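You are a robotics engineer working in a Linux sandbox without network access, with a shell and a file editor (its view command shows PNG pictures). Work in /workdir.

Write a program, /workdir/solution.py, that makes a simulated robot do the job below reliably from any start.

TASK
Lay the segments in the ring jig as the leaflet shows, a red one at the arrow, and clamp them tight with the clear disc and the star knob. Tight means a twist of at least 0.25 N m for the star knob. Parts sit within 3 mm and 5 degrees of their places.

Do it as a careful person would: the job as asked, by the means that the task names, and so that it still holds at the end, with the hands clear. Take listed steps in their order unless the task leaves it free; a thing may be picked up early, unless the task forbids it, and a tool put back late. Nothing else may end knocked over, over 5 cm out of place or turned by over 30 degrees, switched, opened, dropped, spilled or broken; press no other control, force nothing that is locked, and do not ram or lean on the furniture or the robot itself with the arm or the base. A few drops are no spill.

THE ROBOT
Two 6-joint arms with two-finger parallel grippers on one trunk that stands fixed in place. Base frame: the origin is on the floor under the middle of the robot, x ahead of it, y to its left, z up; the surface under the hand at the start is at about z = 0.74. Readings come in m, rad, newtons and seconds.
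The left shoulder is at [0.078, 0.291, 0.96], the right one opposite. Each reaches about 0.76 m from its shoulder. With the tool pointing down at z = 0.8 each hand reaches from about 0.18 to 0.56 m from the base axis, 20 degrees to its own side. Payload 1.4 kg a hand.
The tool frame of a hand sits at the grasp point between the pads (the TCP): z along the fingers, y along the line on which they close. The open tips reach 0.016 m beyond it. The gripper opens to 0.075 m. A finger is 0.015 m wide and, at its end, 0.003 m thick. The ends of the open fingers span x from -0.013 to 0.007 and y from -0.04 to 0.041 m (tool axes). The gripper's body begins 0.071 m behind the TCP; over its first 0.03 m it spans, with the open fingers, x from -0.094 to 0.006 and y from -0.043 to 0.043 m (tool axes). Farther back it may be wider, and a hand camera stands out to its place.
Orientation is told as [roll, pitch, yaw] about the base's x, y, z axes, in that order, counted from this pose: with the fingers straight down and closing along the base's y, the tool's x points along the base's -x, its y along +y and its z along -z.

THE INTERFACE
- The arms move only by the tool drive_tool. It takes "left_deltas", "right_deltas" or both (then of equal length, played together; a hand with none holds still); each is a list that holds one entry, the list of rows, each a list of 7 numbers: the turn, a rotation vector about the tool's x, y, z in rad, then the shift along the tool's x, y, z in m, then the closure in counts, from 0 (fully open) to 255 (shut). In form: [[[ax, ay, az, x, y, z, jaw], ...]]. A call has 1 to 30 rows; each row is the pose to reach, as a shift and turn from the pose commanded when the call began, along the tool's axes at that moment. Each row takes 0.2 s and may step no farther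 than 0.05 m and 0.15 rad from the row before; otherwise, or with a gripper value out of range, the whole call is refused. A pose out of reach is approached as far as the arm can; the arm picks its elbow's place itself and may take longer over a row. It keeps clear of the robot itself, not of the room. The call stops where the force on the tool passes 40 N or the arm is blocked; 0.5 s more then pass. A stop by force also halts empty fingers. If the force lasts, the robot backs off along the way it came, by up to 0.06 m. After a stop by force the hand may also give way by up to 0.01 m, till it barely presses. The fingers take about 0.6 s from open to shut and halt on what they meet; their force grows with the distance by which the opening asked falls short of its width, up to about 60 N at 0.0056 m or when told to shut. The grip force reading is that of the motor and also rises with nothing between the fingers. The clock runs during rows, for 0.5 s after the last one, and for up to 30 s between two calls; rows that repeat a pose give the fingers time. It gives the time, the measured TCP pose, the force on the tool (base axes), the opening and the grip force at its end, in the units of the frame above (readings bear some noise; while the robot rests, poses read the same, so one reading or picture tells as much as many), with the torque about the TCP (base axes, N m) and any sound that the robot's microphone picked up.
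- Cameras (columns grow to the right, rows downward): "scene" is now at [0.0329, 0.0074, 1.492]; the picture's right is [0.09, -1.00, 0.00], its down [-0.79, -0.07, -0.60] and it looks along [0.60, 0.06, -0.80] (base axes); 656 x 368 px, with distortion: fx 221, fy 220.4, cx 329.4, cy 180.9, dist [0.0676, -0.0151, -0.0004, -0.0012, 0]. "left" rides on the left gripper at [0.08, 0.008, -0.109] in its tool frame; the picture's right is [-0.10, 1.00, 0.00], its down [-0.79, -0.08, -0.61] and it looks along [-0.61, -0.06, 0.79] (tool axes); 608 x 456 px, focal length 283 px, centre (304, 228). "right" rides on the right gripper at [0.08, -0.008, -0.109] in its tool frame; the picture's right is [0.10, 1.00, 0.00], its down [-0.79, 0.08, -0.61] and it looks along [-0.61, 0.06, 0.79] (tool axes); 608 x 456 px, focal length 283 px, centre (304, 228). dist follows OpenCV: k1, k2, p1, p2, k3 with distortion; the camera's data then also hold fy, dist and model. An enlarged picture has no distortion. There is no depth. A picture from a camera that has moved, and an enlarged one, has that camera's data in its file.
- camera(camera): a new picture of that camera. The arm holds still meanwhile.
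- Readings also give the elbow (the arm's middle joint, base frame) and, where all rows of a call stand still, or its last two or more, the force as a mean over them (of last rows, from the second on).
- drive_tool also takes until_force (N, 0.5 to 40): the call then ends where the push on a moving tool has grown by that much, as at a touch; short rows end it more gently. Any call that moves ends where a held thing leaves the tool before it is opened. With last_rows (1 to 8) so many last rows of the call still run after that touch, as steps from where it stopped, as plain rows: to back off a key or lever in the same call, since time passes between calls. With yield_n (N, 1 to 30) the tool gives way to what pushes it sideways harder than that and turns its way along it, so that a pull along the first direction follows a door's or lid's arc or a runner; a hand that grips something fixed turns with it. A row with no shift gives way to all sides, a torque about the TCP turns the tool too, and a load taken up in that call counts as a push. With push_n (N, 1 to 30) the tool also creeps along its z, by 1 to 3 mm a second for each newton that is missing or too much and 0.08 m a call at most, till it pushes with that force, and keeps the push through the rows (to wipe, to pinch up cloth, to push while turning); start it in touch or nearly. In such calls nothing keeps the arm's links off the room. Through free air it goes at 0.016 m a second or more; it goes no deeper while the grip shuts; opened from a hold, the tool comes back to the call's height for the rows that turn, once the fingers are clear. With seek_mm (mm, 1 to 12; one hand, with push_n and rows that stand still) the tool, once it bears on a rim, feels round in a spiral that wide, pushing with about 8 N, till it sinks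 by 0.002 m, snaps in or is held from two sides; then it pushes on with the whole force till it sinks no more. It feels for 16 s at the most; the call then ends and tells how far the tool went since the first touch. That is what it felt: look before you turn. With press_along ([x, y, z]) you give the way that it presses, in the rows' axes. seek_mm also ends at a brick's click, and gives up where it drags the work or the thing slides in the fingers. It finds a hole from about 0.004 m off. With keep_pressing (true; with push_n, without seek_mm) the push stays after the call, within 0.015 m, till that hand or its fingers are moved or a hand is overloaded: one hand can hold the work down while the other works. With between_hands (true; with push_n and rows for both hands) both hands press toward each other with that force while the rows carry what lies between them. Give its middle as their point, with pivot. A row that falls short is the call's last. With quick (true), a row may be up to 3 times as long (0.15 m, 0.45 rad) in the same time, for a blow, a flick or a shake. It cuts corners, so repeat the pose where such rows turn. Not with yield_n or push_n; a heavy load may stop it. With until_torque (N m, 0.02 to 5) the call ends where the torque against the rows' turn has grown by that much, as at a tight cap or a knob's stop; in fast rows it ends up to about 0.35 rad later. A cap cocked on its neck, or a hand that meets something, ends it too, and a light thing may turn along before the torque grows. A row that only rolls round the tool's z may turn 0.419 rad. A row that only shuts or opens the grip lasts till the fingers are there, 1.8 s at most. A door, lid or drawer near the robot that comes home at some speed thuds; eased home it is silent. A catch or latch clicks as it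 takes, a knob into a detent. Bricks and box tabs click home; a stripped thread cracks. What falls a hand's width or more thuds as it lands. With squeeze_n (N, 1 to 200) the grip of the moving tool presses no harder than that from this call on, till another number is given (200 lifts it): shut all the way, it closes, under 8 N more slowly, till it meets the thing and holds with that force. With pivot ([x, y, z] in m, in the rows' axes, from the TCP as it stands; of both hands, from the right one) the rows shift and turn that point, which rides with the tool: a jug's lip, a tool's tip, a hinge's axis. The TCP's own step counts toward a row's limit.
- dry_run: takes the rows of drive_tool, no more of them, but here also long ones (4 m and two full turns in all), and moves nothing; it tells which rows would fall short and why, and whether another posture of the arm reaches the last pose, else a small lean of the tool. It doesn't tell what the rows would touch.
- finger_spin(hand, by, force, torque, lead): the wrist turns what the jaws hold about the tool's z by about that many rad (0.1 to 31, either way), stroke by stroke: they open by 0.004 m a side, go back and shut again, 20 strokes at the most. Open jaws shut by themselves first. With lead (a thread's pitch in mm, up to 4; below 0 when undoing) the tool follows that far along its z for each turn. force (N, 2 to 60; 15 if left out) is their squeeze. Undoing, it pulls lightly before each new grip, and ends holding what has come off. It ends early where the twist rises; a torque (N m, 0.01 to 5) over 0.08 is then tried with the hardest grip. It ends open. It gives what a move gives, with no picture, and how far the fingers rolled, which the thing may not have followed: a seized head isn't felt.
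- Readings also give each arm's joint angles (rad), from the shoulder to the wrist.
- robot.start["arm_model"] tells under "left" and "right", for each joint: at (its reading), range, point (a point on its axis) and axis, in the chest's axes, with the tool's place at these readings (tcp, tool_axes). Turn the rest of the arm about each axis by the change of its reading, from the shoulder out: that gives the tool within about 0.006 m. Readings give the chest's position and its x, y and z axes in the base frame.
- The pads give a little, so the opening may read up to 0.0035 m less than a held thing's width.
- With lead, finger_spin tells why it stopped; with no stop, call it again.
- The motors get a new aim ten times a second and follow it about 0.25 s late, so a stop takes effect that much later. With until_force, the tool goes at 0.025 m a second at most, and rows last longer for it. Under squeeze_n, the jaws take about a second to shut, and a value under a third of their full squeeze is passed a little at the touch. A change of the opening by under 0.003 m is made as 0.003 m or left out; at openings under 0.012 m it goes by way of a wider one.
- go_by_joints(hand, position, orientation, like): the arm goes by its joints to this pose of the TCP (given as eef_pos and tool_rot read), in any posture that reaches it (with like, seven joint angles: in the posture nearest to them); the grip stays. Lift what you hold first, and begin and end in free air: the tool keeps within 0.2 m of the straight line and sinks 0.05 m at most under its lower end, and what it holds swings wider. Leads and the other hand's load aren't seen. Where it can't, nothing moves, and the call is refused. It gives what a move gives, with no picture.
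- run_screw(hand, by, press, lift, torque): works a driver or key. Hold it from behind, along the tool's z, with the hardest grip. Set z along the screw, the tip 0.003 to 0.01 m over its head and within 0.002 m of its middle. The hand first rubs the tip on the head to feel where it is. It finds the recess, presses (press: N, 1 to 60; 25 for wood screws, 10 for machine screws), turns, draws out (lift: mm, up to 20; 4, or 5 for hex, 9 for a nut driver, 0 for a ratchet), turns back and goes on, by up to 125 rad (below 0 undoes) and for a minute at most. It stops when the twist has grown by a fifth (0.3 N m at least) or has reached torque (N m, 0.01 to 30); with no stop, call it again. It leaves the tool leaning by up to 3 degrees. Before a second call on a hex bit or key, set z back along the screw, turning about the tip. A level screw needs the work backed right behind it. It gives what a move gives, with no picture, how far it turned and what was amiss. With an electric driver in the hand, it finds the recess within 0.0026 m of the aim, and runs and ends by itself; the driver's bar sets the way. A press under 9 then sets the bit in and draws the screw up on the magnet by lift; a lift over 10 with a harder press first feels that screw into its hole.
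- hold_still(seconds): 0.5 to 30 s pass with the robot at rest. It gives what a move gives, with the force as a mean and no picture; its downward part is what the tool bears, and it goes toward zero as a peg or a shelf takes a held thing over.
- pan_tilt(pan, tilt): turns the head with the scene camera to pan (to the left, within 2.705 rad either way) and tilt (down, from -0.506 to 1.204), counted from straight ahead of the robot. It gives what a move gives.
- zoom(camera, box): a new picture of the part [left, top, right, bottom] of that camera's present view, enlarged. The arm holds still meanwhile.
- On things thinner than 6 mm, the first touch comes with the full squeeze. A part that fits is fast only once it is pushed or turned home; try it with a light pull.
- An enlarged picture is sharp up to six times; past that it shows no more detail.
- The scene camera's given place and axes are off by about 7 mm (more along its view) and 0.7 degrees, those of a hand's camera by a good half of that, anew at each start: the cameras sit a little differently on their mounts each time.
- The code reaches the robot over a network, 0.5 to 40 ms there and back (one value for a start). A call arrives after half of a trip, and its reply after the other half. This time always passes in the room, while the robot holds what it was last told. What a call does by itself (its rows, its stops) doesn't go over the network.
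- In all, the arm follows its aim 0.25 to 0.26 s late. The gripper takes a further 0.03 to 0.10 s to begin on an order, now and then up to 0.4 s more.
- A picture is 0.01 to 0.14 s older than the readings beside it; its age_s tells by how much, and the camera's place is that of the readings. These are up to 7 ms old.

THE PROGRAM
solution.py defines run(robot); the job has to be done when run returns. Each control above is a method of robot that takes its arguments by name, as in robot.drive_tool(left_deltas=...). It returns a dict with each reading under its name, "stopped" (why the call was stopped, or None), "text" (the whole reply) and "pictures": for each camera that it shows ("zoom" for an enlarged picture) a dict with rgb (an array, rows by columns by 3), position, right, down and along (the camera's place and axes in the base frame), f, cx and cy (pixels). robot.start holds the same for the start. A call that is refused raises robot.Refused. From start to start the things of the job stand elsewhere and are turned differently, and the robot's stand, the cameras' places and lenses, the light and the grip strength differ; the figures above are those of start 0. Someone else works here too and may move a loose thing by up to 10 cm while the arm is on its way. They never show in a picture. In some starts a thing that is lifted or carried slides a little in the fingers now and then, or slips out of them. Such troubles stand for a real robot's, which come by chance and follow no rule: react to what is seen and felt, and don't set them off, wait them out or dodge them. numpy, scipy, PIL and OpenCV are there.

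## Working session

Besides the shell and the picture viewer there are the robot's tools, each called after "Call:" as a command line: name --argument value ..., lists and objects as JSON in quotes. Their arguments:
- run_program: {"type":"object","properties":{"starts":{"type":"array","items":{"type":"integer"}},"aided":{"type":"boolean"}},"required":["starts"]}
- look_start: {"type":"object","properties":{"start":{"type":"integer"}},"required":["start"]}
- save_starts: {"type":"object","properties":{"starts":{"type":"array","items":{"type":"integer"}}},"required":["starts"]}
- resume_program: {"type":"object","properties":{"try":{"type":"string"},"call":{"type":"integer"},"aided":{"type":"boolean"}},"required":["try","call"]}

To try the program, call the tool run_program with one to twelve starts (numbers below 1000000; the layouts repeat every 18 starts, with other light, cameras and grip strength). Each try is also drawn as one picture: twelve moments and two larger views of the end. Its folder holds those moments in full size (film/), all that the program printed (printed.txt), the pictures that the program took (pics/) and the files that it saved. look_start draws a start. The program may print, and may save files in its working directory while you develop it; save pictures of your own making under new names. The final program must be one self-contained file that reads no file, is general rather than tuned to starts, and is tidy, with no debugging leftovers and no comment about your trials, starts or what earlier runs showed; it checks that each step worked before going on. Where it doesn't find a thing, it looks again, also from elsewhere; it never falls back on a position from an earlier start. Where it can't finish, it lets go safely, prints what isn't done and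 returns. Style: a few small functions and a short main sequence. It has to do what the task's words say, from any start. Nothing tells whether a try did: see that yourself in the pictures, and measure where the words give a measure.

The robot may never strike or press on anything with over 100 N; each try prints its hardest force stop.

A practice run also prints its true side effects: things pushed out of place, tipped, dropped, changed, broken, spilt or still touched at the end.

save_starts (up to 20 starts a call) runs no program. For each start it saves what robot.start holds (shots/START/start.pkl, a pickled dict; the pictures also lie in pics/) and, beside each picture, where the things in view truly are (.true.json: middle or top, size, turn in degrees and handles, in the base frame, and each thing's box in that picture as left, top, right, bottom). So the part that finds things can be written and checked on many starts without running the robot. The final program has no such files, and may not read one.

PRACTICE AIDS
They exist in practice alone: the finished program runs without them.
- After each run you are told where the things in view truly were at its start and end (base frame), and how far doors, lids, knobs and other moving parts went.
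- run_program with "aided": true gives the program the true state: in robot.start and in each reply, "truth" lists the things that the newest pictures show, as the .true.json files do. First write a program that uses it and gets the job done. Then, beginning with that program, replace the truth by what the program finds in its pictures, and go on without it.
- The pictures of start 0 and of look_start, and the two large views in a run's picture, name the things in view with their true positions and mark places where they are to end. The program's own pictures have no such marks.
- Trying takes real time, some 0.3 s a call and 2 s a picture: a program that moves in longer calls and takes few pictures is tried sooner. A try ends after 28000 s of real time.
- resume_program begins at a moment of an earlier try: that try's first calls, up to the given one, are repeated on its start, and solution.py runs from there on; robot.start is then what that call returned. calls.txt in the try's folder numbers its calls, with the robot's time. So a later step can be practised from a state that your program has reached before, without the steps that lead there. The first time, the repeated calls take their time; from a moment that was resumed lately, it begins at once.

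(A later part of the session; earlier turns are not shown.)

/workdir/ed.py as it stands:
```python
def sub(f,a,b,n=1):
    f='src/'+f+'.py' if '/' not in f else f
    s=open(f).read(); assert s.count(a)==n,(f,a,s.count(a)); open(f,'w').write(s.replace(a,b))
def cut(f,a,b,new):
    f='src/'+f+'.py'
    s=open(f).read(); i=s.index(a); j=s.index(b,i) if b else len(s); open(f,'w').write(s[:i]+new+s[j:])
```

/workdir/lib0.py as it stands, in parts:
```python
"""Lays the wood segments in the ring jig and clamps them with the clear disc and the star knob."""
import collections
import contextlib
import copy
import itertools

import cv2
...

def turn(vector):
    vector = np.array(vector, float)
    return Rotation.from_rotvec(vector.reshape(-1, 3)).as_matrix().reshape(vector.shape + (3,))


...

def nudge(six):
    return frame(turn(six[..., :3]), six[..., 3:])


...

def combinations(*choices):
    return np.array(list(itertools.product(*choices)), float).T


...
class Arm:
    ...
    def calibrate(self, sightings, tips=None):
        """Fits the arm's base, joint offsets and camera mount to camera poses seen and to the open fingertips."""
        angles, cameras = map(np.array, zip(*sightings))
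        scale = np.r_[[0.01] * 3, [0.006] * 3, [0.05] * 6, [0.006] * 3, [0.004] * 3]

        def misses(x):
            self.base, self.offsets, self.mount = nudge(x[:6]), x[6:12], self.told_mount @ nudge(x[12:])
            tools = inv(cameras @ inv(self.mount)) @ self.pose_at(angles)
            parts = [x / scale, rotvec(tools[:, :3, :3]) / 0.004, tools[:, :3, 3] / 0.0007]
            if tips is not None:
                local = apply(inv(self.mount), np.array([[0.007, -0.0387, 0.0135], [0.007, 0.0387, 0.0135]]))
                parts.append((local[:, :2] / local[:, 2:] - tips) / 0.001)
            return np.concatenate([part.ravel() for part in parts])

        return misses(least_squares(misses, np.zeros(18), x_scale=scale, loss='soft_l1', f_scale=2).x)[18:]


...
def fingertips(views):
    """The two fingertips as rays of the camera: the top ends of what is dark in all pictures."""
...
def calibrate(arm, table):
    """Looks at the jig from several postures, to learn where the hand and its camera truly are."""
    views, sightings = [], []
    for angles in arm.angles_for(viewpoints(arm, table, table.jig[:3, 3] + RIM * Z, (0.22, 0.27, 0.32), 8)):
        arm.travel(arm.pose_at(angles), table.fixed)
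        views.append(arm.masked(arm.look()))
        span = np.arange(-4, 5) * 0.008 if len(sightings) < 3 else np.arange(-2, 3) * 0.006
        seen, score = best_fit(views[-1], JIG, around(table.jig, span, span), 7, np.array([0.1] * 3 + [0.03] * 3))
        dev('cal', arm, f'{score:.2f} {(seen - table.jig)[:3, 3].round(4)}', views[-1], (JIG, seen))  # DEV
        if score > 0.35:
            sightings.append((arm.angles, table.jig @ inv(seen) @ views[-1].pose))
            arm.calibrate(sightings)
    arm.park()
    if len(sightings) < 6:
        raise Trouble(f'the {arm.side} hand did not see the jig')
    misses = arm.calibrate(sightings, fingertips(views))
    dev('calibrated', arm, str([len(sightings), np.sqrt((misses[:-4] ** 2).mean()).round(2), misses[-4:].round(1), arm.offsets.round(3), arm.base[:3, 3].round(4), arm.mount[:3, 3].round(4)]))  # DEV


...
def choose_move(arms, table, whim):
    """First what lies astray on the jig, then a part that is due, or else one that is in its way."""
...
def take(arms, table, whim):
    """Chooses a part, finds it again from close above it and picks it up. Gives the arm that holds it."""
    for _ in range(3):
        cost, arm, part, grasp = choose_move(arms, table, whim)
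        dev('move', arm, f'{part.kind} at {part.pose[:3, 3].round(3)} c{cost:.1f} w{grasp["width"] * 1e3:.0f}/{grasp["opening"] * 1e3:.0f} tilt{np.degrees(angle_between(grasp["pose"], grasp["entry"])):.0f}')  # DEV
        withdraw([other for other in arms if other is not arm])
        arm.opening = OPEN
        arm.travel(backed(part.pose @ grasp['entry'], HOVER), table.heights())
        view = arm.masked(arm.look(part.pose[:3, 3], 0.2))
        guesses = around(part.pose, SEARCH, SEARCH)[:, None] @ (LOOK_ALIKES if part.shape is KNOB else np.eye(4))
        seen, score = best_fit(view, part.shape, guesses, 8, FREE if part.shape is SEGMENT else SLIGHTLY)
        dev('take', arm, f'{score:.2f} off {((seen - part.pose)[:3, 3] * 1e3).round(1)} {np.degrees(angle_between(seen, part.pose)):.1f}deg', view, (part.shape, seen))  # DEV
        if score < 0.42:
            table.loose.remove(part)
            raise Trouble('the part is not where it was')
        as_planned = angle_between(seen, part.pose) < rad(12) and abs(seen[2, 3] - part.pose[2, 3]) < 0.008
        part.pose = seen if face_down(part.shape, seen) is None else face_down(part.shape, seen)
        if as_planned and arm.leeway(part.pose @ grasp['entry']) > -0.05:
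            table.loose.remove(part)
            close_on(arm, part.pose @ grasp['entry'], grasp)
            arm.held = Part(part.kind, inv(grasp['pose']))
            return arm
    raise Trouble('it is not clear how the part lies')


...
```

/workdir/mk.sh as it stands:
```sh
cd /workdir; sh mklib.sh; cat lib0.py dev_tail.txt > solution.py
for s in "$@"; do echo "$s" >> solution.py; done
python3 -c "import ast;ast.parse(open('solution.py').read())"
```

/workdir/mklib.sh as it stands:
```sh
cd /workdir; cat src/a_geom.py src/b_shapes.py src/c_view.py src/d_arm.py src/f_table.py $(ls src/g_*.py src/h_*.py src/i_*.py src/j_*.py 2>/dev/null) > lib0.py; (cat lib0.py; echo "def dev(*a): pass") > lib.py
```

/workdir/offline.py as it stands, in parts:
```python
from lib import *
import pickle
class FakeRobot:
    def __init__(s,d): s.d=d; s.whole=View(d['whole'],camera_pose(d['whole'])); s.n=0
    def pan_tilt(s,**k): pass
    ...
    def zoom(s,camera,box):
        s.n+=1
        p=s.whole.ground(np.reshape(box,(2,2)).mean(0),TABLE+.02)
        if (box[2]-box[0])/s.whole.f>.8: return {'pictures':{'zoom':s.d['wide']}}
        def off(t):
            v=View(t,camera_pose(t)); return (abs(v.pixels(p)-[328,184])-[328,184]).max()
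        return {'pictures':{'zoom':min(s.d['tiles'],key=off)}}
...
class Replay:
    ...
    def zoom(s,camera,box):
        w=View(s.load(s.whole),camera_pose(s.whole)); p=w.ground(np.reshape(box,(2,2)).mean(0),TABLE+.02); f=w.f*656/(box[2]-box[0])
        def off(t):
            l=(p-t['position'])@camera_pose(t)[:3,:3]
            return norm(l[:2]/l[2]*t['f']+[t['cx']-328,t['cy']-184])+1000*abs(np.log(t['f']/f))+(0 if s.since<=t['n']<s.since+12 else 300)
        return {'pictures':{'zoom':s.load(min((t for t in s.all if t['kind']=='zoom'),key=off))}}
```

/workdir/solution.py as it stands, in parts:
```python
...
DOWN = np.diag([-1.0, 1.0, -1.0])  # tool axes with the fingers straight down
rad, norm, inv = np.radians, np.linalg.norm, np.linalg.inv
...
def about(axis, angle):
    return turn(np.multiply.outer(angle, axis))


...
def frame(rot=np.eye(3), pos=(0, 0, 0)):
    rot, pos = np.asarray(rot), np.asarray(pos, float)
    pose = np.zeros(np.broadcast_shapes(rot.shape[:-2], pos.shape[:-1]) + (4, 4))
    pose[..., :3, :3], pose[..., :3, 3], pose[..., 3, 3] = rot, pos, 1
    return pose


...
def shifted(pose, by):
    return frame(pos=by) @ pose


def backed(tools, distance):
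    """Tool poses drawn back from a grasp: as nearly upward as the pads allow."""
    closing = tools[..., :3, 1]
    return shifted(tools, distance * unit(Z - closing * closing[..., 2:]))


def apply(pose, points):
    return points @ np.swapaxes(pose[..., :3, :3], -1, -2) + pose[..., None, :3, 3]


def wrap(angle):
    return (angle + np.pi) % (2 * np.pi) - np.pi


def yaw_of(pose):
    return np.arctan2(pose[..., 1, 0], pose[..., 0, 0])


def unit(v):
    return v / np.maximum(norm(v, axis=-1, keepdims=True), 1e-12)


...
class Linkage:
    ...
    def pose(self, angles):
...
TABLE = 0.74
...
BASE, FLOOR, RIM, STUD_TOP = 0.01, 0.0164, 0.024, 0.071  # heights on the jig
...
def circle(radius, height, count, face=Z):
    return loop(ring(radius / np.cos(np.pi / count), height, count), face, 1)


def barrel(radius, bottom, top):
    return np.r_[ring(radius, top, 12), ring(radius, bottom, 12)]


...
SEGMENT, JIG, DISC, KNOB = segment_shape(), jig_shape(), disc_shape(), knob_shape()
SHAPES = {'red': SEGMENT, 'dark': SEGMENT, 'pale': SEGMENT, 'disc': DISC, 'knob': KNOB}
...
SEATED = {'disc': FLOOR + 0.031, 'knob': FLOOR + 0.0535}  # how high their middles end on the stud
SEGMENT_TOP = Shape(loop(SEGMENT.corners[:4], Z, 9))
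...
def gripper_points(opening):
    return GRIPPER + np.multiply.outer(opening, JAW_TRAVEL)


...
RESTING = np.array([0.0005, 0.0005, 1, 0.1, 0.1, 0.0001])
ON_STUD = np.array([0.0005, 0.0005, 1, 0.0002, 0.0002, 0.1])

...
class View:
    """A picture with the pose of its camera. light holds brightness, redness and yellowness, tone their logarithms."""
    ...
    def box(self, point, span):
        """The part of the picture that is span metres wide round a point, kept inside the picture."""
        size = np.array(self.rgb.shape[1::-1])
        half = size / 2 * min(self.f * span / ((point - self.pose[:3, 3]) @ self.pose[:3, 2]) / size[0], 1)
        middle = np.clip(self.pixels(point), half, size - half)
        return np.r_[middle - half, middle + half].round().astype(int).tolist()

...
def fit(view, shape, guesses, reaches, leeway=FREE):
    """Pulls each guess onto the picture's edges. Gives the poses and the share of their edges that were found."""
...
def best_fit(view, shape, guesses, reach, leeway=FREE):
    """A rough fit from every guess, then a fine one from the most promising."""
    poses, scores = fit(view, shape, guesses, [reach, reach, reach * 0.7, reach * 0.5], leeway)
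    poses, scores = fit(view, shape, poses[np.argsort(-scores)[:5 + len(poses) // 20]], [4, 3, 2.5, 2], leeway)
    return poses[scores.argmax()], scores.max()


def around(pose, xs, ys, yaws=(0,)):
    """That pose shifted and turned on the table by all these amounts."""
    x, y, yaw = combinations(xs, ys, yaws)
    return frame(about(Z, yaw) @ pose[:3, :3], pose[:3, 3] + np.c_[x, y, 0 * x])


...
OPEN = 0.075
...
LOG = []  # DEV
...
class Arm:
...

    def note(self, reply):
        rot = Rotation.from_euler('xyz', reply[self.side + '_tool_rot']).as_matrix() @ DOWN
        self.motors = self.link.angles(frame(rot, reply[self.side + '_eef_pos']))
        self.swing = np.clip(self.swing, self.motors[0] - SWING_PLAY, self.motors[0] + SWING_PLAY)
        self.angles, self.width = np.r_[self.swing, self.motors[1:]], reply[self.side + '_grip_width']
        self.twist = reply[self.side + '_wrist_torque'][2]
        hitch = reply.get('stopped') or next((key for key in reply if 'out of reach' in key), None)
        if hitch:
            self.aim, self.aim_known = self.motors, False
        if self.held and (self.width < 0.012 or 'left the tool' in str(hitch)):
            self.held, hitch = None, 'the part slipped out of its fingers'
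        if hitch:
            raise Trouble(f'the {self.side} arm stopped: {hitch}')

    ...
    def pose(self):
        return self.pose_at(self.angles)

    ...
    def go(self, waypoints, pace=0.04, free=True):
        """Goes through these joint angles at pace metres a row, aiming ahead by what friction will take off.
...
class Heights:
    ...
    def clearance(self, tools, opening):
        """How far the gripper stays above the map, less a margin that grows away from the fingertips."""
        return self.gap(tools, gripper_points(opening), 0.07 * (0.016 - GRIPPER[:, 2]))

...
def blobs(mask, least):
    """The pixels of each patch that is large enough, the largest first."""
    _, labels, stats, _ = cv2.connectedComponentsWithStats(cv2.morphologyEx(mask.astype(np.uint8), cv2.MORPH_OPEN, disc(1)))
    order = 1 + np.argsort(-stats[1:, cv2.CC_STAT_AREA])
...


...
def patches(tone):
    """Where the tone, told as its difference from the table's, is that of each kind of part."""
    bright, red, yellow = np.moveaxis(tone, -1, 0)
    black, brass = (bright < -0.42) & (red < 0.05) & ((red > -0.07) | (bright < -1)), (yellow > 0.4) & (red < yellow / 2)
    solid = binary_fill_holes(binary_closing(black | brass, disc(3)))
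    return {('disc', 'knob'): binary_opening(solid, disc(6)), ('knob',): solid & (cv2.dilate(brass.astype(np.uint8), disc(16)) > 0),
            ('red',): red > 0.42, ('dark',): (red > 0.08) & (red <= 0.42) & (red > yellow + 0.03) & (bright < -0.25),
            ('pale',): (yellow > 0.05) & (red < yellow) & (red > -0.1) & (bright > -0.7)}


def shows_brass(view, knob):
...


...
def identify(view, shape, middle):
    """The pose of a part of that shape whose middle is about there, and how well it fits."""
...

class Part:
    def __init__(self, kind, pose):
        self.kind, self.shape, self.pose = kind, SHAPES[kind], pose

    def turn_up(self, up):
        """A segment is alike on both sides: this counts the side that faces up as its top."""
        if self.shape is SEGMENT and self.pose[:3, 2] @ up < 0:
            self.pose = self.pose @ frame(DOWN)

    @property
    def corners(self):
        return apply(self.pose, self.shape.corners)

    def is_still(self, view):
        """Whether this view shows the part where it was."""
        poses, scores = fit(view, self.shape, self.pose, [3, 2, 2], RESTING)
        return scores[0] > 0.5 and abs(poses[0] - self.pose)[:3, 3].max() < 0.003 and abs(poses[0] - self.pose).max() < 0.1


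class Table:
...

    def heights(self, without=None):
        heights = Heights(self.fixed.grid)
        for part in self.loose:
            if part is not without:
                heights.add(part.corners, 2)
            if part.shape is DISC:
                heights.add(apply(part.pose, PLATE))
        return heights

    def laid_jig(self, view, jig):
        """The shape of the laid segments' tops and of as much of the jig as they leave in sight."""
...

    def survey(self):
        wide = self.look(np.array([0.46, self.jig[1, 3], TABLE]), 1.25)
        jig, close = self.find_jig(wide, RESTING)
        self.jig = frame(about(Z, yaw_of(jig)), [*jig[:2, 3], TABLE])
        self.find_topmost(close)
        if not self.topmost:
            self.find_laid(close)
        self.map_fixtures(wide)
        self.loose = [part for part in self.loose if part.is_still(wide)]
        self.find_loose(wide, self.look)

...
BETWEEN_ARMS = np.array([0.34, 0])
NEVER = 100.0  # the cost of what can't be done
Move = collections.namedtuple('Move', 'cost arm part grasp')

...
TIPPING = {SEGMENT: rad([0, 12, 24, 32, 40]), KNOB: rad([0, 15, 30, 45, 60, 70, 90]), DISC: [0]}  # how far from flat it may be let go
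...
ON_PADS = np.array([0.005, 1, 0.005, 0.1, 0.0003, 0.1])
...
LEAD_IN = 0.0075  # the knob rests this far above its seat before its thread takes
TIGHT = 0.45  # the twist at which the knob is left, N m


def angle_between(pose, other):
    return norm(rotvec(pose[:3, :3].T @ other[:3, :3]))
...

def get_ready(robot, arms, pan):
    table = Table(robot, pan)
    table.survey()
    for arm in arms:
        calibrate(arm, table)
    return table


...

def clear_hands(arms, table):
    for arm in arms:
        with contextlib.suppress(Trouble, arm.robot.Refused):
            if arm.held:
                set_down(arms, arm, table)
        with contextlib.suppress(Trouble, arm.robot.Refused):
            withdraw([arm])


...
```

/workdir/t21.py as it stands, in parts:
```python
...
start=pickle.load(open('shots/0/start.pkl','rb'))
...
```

```bash
cd /workdir && rm -rf src_034pre && cp -r src src_034pre && python3 - <<'E'
from ed import *
import re,glob
for f in glob.glob('src/*.py'):
    s=open(f).read(); open(f,'w').write(re.sub(r'(?<![\w.\'])disc\((?=\w)','round_kernel(',s))
sub('a_geom','''"""Lays the wood segments in the ring jig and clamps them with the clear disc and the star knob."""''',
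'''"""Lays the wood segments in the ring jig and clamps them with the clear disc and the star knob.

The scene camera finds the jig and the parts, and each arm first learns from the jig where its hand truly is.
From then on the job goes in steps: survey the table, take the part that is due, and lay it by the hand's camera
or else set it down for a better grasp. Each survey checks the step before it. Last, the knob is screwed tight.
Poses are 4 x 4 matrices in the base frame; most helpers also take whole stacks of them."""''')
sub('a_geom','''def turn(vector):
''','''def turn(vector):
    """The rotation matrix of a rotation vector."""
''')
sub('a_geom','''def nudge(six):
''','''def nudge(six):
    """The pose made of a rotation vector and a shift."""
''')
sub('a_geom','''def combinations(*choices):
''','''def combinations(*choices):
    """All combinations of these values, as one array for each choice."""
''')
sub('i_act',"cost, arm, part, grasp = choose_move(arms, table, whim)","_, arm, part, grasp = choose_move(arms, table, whim)")
sub('i_act',"c{cost:.1f} w","c{_:.1f} w")
sub('g_cal',"    misses = arm.calibrate(sightings, fingertips(views))","    arm.calibrate(sightings, fingertips(views))")
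sub('g_cal',"np.sqrt((misses[:-4] ** 2).mean()).round(2), misses[-4:].round(1), ","")
sub('d_arm','''        def misses(x):
            self.base, self.offsets, self.mount = nudge(x[:6]), x[6:12], self.told_mount @ nudge(x[12:])
''','''        def adopt(x):
            self.base, self.offsets, self.mount = nudge(x[:6]), x[6:12], self.told_mount @ nudge(x[12:])

        def misses(x):
            adopt(x)
''')
sub('d_arm',"        return misses(least_squares(misses, np.zeros(18), x_scale=scale, loss='soft_l1', f_scale=2).x)[18:]","        adopt(least_squares(misses, np.zeros(18), x_scale=scale, loss='soft_l1', f_scale=2).x)")
E
cat > final.sh <<'E'
cd /workdir; sh mklib.sh; grep -v "# DEV$" lib0.py > solution.py; python3 -c "import ast;ast.parse(open('solution.py').read())"
E
sh final.sh; wc solution.py; awk 'length($0)>125 {print NR": "$0}' solution.py; python3 - <<'E'
import ast,collections,builtins
t=ast.parse(open('solution.py').read())
loads=collections.Counter(n.id for n in ast.walk(t) if isinstance(n,ast.Name) and isinstance(n.ctx,ast.Load)); attrs={n.attr for n in ast.walk(t) if isinstance(n,ast.Attribute) and isinstance(n.ctx,ast.Load)}
defs={n.name for n in ast.walk(t) if isinstance(n,(ast.FunctionDef,ast.ClassDef))}|{n.id for n in ast.walk(t) if isinstance(n,ast.Name) and isinstance(n.ctx,ast.Store)}|{(a.asname or a.name) for n in ast.walk(t) if isinstance(n,(ast.Import,ast.ImportFrom)) for a in n.names}
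args={n.arg for n in ast.walk(t) if isinstance(n,ast.arg)}
print('unused',[d for d in defs if not loads[d] and d not in attrs]); print('undefined',[n for n in loads if n not in defs|args and not hasattr(builtins,n)])
print('attrs unused',{n.attr for n in ast.walk(t) if isinstance(n,ast.Attribute) and isinstance(n.ctx,ast.Store)}-attrs)
for f in ast.walk(t):
    if isinstance(f,ast.FunctionDef):
        st={n.id for n in ast.walk(f) if isinstance(n,ast.Name) and isinstance(n.ctx,ast.Store)}|{a.arg for a in f.args.args}; ld={n.id for n in ast.walk(f) if isinstance(n,ast.Name) and isinstance(n.ctx,ast.Load)}
        if st-ld-{'_','self'}: print(f.name,st-ld)
print('no doc',[f.name for f in ast.walk(t) if isinstance(f,(ast.FunctionDef,ast.ClassDef)) and not ast.get_docstring(f) and f.end_lineno-f.lineno>4])
E
```

```text
 1354  8798 70670 solution.py
207:     end = [[points @ DOWN, along @ DOWN, -face, unit(side + 1.2 * face) @ DOWN] for points, along, face, side in circle(0.0086, 0.0111, 16) + bore]
234:     finger = np.concatenate([np.c_[x0 + share * (x1 - x0), out * thick, z] for share, out in combinations(np.linspace(0, 1, 4), (0, 1)).T])
472:         path = frame(turn(shares * rotvec(pose[:3, :3] @ start[:3, :3].T)) @ start[:3, :3], start[:3, 3] + shares * (pose - start)[:3, 3])
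495:             if apply(across, gripper_points(OPEN))[..., 2].min() > TABLE + STUD_TOP + 0.035 and heights.clearance(across, OPEN).min() > 0:
520:         return View(self.robot.zoom(camera=self.side, box=View(self.picture, camera).box(point, span))['pictures']['zoom'], camera)
551: TONES = {'red': (-0.7, 0.76, 0.2), 'dark': (-0.85, 0.23, 0.15), 'pale': (0, 0.06, 0.19), 'empty': (-0.1, 0, 0)}  # beside the plate's
600:     _, labels, stats, _ = cv2.connectedComponentsWithStats(cv2.morphologyEx(mask.astype(np.uint8), cv2.MORPH_OPEN, round_kernel(1)))
620:     return {('disc', 'knob'): binary_opening(solid, round_kernel(6)), ('knob',): solid & (cv2.dilate(brass.astype(np.uint8), round_kernel(16)) > 0),
651: COCKED = nudge(np.r_[np.zeros((1, 6)), np.c_[ring(0.22, 0, 6), ring(0, 0.0035, 6)]])  # a segment in its pocket, or on a wall of it
759:         jig, score = best_fit(view, self.laid_jig(view, self.jig) if self.filled else JIG, around(guess, span, span, yaw_of(self.jig) + rad([-10, 0, 10])), 7, leeway)
767:         """Where each pixel meets the table, and which of them lie within reach. Sets the view's tones off from the table's."""
790:             guesses = self.jig @ frame(about(Z, rad([0, 15, 30, 45])), np.outer(seated + np.arange(0, 0.03, 0.004), Z)[:, None])
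797:         poses, scores = fit(view, SEGMENT_TOP, self.pockets, [5, 4, 3, 2], np.array([0.005, 0.005, 0.1, 0.003, 0.003, 0.0003]))
818:         for board in blobs(area & clear & (yellow < -0.07) & (red < -0.055) & (red > -0.25) & (abs(bright + 0.2) < 0.4), 2000):
834:             self.coloured.append(apply(self.jig, barrel(0.021, SEATED['disc'] - 0.005, self.topmost.corners[:, 2].max() - TABLE)))
851:                 pose, score, kind = max(((*identify(close, SHAPES[kind], middle), kind) for kind in kinds), key=lambda found: found[1])
854:                 if covered.sum() > 0.55 * len(covered) and (score > 0.4 and shows_brass(close, pose) if kind == 'knob' else score > 0.45):
878:     yaw, lean, roll, distance = combinations(rad(np.arange(0, 360, 30)), rad([0, 15, 30, 45]), rad(np.arange(0, 360, 20)), distances)
925:     return np.array(records, [('pose', float, (4, 4)), ('entry', float, (4, 4)), ('width', float), ('opening', float), ('cost', float)])
930:     sign, angle, shift, depth = combinations((1, -1), rad(np.arange(0, 360, 7.5)), (-0.007, -0.0035, 0, 0.0035), (-0.005, -0.001, 0.002, 0.005))
954: TIPPING = {SEGMENT: rad([0, 12, 24, 32, 40]), KNOB: rad([0, 15, 30, 45, 60, 70, 90]), DISC: [0]}  # how far from flat it may be let go
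1019:     costs = np.max([np.roll(costs, step, 1) for step in (-1, 0, 1)], 0) + 2 * norm(spots[:, None, :2] - BETWEEN_ARMS, axis=-1)
1025:     index, flip, tip = combinations(np.argsort(grasps['cost'])[:500], (0, np.pi) if shape is SEGMENT else [0], TIPPING[shape])
1038:         if costs[place, way] < NEVER and heights.clearance(np.array([tool, backed(tool, 0.03)]), grasp['width'] + 0.01).min() > 0.001:
1087: LOOK_ALIKES = np.concatenate([frame(about(Z, rad([0, 20, -20]))) @ side for side in (np.eye(4), frame(DOWN, 0.008 * Z))])  # of the knob
1165:         pose, leeway = shifted(pose, -pose[1, 3] * Y), ON_PADS + np.r_[0.3 * abs(pose[:3, 2]) * (arm.held.shape is KNOB), 0, 0, 0]
1265:         tools = frame(about(Z, -rad(np.arange(0, 720, 10))) @ about(Y, lean) @ DOWN, SEATED['knob'] * Z) @ frame(pos=-0.013 * Z)
1267:         strokes += [(min(end - first, 18) - 10 * abs(lean), arm, tools[first:end]) for first, end in np.nonzero(np.diff(able))[0].reshape(-1, 2)]
unused ['_', 'wrap', '__init__']
undefined ['trouble']
attrs unused set()
no doc ['Part', 'get_ready', 'clear_hands', 'run', '__init__', 'pose', '__init__', '__init__', 'note', '__init__', 'heights', 'survey', 'look', 'misses']
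```

```bash
cd /workdir && python3 - <<'E'
from ed import *
cut('a_geom','def wrap(angle)','def yaw_of','')
sub('b_shapes',"    end = [[points @ DOWN, along @ DOWN, -face, unit(side + 1.2 * face) @ DOWN] for points, along, face, side in circle(0.0086, 0.0111, 16) + bore]",
"    end = [[points @ DOWN, along @ DOWN, -face, unit(side + 1.2 * face) @ DOWN]\n           for points, along, face, side in circle(0.0086, 0.0111, 16) + bore]")
sub('b_shapes',"out * thick, z] for share, out in","out * thick, z]\n                             for share, out in")
sub('d_arm',"@ start[:3, :3], start[:3, 3] + shares","@ start[:3, :3],\n                     start[:3, 3] + shares")
sub('d_arm',"            if apply(across, gripper_points(OPEN))[..., 2].min() > TABLE + STUD_TOP + 0.035 and heights.clearance(across, OPEN).min() > 0:",
"            lowest = apply(across, gripper_points(OPEN))[..., 2].min()\n            if lowest > TABLE + STUD_TOP + 0.035 and heights.clearance(across, OPEN).min() > 0:")
sub('d_arm',"        return View(self.robot.zoom(camera=self.side, box=View(self.picture, camera).box(point, span))['pictures']['zoom'], camera)",
"        box = View(self.picture, camera).box(point, span)\n        return View(self.robot.zoom(camera=self.side, box=box)['pictures']['zoom'], camera)")
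sub('d_arm',"    def note(self, reply):\n","    def note(self, reply):\n        \"\"\"Takes in the readings of a reply, and raises Trouble after a stop or a slip.\"\"\"\n")
sub('f_table',"TONES = {'red': (-0.7, 0.76, 0.2), 'dark': (-0.85, 0.23, 0.15), 'pale': (0, 0.06, 0.19), 'empty': (-0.1, 0, 0)}  # beside the plate's",
"# How the tone of a pocket differs from that of the jig's plate.\nTONES = {'red': (-0.7, 0.76, 0.2), 'dark': (-0.85, 0.23, 0.15), 'pale': (0, 0.06, 0.19), 'empty': (-0.1, 0, 0)}")
sub('f_table',"    _, labels, stats, _ = cv2.connectedComponentsWithStats(cv2.morphologyEx(mask.astype(np.uint8), cv2.MORPH_OPEN, round_kernel(1)))",
"    opened = cv2.morphologyEx(mask.astype(np.uint8), cv2.MORPH_OPEN, round_kernel(1))\n    _, labels, stats, _ = cv2.connectedComponentsWithStats(opened)")
cut('f_table',"    return {('disc', 'knob'): binary_opening","            ('pale',)","""    return {('disc', 'knob'): binary_opening(solid, round_kernel(6)),
            ('knob',): solid & (cv2.dilate(brass.astype(np.uint8), round_kernel(16)) > 0),
            ('red',): red > 0.42,
            ('dark',): (red > 0.08) & (red <= 0.42) & (red > yellow + 0.03) & (bright < -0.25),
""")
sub('f_table',"  # a segment in its pocket, or on a wall of it","  # level, or up on a wall")
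sub('f_table',"        jig, score = best_fit(view, self.laid_jig(view, self.jig) if self.filled else JIG, around(guess, span, span, yaw_of(self.jig) + rad([-10, 0, 10])), 7, leeway)",
"        guesses = around(guess, span, span, yaw_of(self.jig) + rad([-10, 0, 10]))\n        jig, score = best_fit(view, self.laid_jig(view, self.jig) if self.filled else JIG, guesses, 7, leeway)")
sub('f_table',"within reach. Sets the view's","within reach.\n        Sets the view's")
sub('f_table',"            guesses = self.jig @ frame(about(Z, rad([0, 15, 30, 45])), np.outer(seated + np.arange(0, 0.03, 0.004), Z)[:, None])",
"            middles = np.outer(seated + np.arange(0, 0.03, 0.004), Z)\n            guesses = self.jig @ frame(about(Z, rad([0, 15, 30, 45])), middles[:, None])")
sub('f_table',"        poses, scores = fit(view, SEGMENT_TOP, self.pockets, [5, 4, 3, 2], np.array([0.005, 0.005, 0.1, 0.003, 0.003, 0.0003]))",
"        poses, scores = fit(view, SEGMENT_TOP, self.pockets, [5, 4, 3, 2], IN_POCKET)")
sub('c_view',"ON_STUD = ","IN_POCKET = np.array([0.005, 0.005, 0.1, 0.003, 0.003, 0.0003])\nON_STUD = ")
sub('f_table',"        for board in blobs(area & clear & (yellow < -0.07) & (red < -0.055) & (red > -0.25) & (abs(bright + 0.2) < 0.4), 2000):",
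"        slate = (yellow < -0.07) & (red < -0.055) & (red > -0.25) & (abs(bright + 0.2) < 0.4)\n        for board in blobs(area & clear & slate, 2000):")
sub('f_table',"            self.coloured.append(apply(self.jig, barrel(0.021, SEATED['disc'] - 0.005, self.topmost.corners[:, 2].max() - TABLE)))",
"            top = self.topmost.corners[:, 2].max() - TABLE\n            self.coloured.append(apply(self.jig, barrel(0.021, SEATED['disc'] - 0.005, top)))")
sub('f_table',"                pose, score, kind = max(((*identify(close, SHAPES[kind], middle), kind) for kind in kinds), key=lambda found: found[1])",
"                found = [(*identify(close, SHAPES[kind], middle), kind) for kind in kinds]\n                pose, score, kind = max(found, key=lambda each: each[1])")
sub('f_table',"                if covered.sum() > 0.55 * len(covered) and (score > 0.4 and shows_brass(close, pose) if kind == 'knob' else score > 0.45):",
"                fits = score > 0.4 and shows_brass(close, pose) if kind == 'knob' else score > 0.45\n                if fits and covered.sum() > 0.55 * len(covered):")
sub('f_table',"class Part:\n","class Part:\n    \"\"\"A segment, the disc or the knob. While a hand holds it, its pose is given in the tool's frame.\"\"\"\n\n")
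sub('f_table',"    def survey(self):\n","    def survey(self):\n        \"\"\"Looks afresh at the jig, at what is laid and at what lies loose.\"\"\"\n")
sub('f_table',"    def heights(self, without=None):\n","    def heights(self, without=None):\n        \"\"\"The map of the fixtures and the loose parts.\"\"\"\n")
sub('g_cal',"rad([0, 15, 30, 45]), rad(np.arange(0, 360, 20)), distances)","rad([0, 15, 30, 45]),\n                                             rad(np.arange(0, 360, 20)), distances)")
sub('h_plan',"    return np.array(records, [('pose', float, (4, 4)), ('entry', float, (4, 4)), ('width', float), ('opening', float), ('cost', float)])","    return np.array(records, GRASP)")
sub('h_plan',"Move = collections","GRASP = [('pose', float, (4, 4)), ('entry', float, (4, 4)), ('width', float), ('opening', float), ('cost', float)]\nMove = collections")
sub('h_plan',"rad(np.arange(0, 360, 7.5)), (-0.007,","rad(np.arange(0, 360, 7.5)),\n                                             (-0.007,")
sub('h_plan',"TIPPING = {SEGMENT: rad([0, 12, 24, 32, 40]), KNOB: rad([0, 15, 30, 45, 60, 70, 90]), DISC: [0]}  # how far from flat it may be let go",
"# How far from flat a part may be let go.\nTIPPING = {SEGMENT: rad([0, 12, 24, 32, 40]), KNOB: rad([0, 15, 30, 45, 60, 70, 90]), DISC: [0]}")
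sub('h_plan',"    costs = np.max([np.roll(costs, step, 1) for step in (-1, 0, 1)], 0) + 2 * norm(spots[:, None, :2] - BETWEEN_ARMS, axis=-1)",
"    costs = np.max([np.roll(costs, step, 1) for step in (-1, 0, 1)], 0)\n    costs += 2 * norm(spots[:, None, :2] - BETWEEN_ARMS, axis=-1)")
sub('h_plan',"    index, flip, tip = combinations(np.argsort(grasps['cost'])[:500], (0, np.pi) if shape is SEGMENT else [0], TIPPING[shape])",
"    flips = (0, np.pi) if shape is SEGMENT else [0]\n    index, flip, tip = combinations(np.argsort(grasps['cost'])[:500], flips, TIPPING[shape])")
sub('h_plan',"        if costs[place, way] < NEVER and heights.clearance(np.array([tool, backed(tool, 0.03)]), grasp['width'] + 0.01).min() > 0.001:",
"        way_out = np.array([tool, backed(tool, 0.03)])\n        if costs[place, way] < NEVER and heights.clearance(way_out, grasp['width'] + 0.01).min() > 0.001:")
sub('i_act',"LOOK_ALIKES = np.concatenate([frame(about(Z, rad([0, 20, -20]))) @ side for side in (np.eye(4), frame(DOWN, 0.008 * Z))])  # of the knob\n","")
sub('i_act',"should not exist","",0)
sub('i_act',"TIGHT = 0.45  # the twist at which the knob is left, N m\n","TIGHT = 0.45  # the twist at which the knob is left, N m\n# Poses of the knob that look alike from afar: turned a little, or upside down.\nLOOK_ALIKES = np.concatenate([frame(about(Z, rad([0, 20, -20]))) @ side for side in (np.eye(4), frame(DOWN, 0.008 * Z))])\n")
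sub('i_act',"        pose, leeway = shifted(pose, -pose[1, 3] * Y), ON_PADS + np.r_[0.3 * abs(pose[:3, 2]) * (arm.held.shape is KNOB), 0, 0, 0]",
"        spin = 0.3 * abs(pose[:3, 2]) * (arm.held.shape is KNOB)\n        pose, leeway = shifted(pose, -pose[1, 3] * Y), ON_PADS + np.r_[spin, 0, 0, 0]")
sub('i_act',"        tools = frame(about(Z, -rad(np.arange(0, 720, 10))) @ about(Y, lean) @ DOWN, SEATED['knob'] * Z) @ frame(pos=-0.013 * Z)",
"        turns = about(Z, -rad(np.arange(0, 720, 10))) @ about(Y, lean) @ DOWN\n        tools = frame(turns, SEATED['knob'] * Z) @ frame(pos=-0.013 * Z)")
sub('i_act',"tools[first:end]) for first, end in","tools[first:end])\n                    for first, end in")
sub('j_main',"def get_ready(robot, arms, pan):\n","def get_ready(robot, arms, pan):\n    \"\"\"Finds the work with the head turned to pan, and lets both arms learn where their hands are.\"\"\"\n")
sub('j_main',"def clear_hands(arms, table):\n","def clear_hands(arms, table):\n    \"\"\"Sets down what is still held and parks the arms.\"\"\"\n")
s=open('offline.py').read()
if 'wrap=' not in s: open('offline.py','w').write(s.replace("import pickle\n","import pickle\nwrap=lambda a:(a+np.pi)%(2*np.pi)-np.pi\n",1))
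E
sh mk.sh; python3 t21.py 19 28 | cut -c1-150; python3 t51.py 028_start61; sh final.sh; wc solution.py; grep -c "dev\b\|DEV\|LOG\|truth" solution.py; tail -62 solution.py; rm -rf src_034; cp -r src src_034; cp solution.py final_034.py
```

```text
19 19 12s rR c0.9 w30 l7>4(0.1) | rR c1.2 w30 l7>0(0.1) | rR c3.3 w30 l23>[0.32 0.02] | rR c0.9 w30 l0>8(0.1) | dR c0.8 w30 l7>2(0.0) | dL c4.8 w30 l3
28 19 10s rL c1.5 w30 l15>0(0.5) | rL c1.7 w30 l22>8(0.5) | rL c9.2 w20 r6 TILT24 l24>[0.32 0.  ] tip40 drop-0 l50 | rR c0.9 w30 l7>4(0.1) | dL c1.1 w
028_start61 12 disc 3s [('knob', [0.426, -0.218, 0.752], 179)] [('knob', 0.65)]
    knob right 18.6 0.041 0.059 lean 37.0 rel 142.0
 1385  8937 71745 solution.py
0
    raise Trouble('the knob does not come tight')


# ---------------------------------------------------------------- the job

PATIENCE = 12  # how many steps in a row may bring no progress


def get_ready(robot, arms, pan):
    """Finds the work with the head turned to pan, and lets both arms learn where their hands are."""
    table = Table(robot, pan)
    table.survey()
    for arm in arms:
        calibrate(arm, table)
    return table


def undone(table):
    """What is still to be done, in words; nothing when the job is finished."""
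    if not table:
        return 'the jig was not found'
    if not table.topmost:
        return f'{12 - len(table.filled)} segments, the disc and the knob are not in place'
    if table.topmost.kind == 'disc':
        return 'the knob is not on the stud'
    if not table.tight:
        return 'the knob is not tight'
    if table.topmost.pose[2, 3] > TABLE + SEATED['knob'] + 0.003:
        return 'the knob has jammed above its seat'


def clear_hands(arms, table):
    """Sets down what is still held and parks the arms."""
    for arm in arms:
        with contextlib.suppress(Trouble, arm.robot.Refused):
            if arm.held:
                set_down(arms, arm, table)
        with contextlib.suppress(Trouble, arm.robot.Refused):
            withdraw([arm])


def run(robot):
    arms, table = [Arm(robot, side) for side in ('left', 'right')], None
    reached = stalls = 0
    while stalls < PATIENCE:
        try:
            withdraw(arms)
            table = table or get_ready(robot, arms, -0.15 + 0.25 * np.sin(stalls))
            table.survey()
            if table.progress > reached:
                reached, stalls = table.progress, 0
            if table.tight:
                break
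            if table.topmost and table.topmost.kind == 'knob':
                screw_down(arms, table)
            else:
                move_part(arms, table, 0.3 * max(stalls - 1, 0))
        except (Trouble, robot.Refused) as trouble:
            print('Trying again:', trouble)
        stalls += 1
    clear_hands(arms, table)
    print(f'Not done: {undone(table)}.' if undone(table) else 'Done: the ring is laid and clamped.')
```

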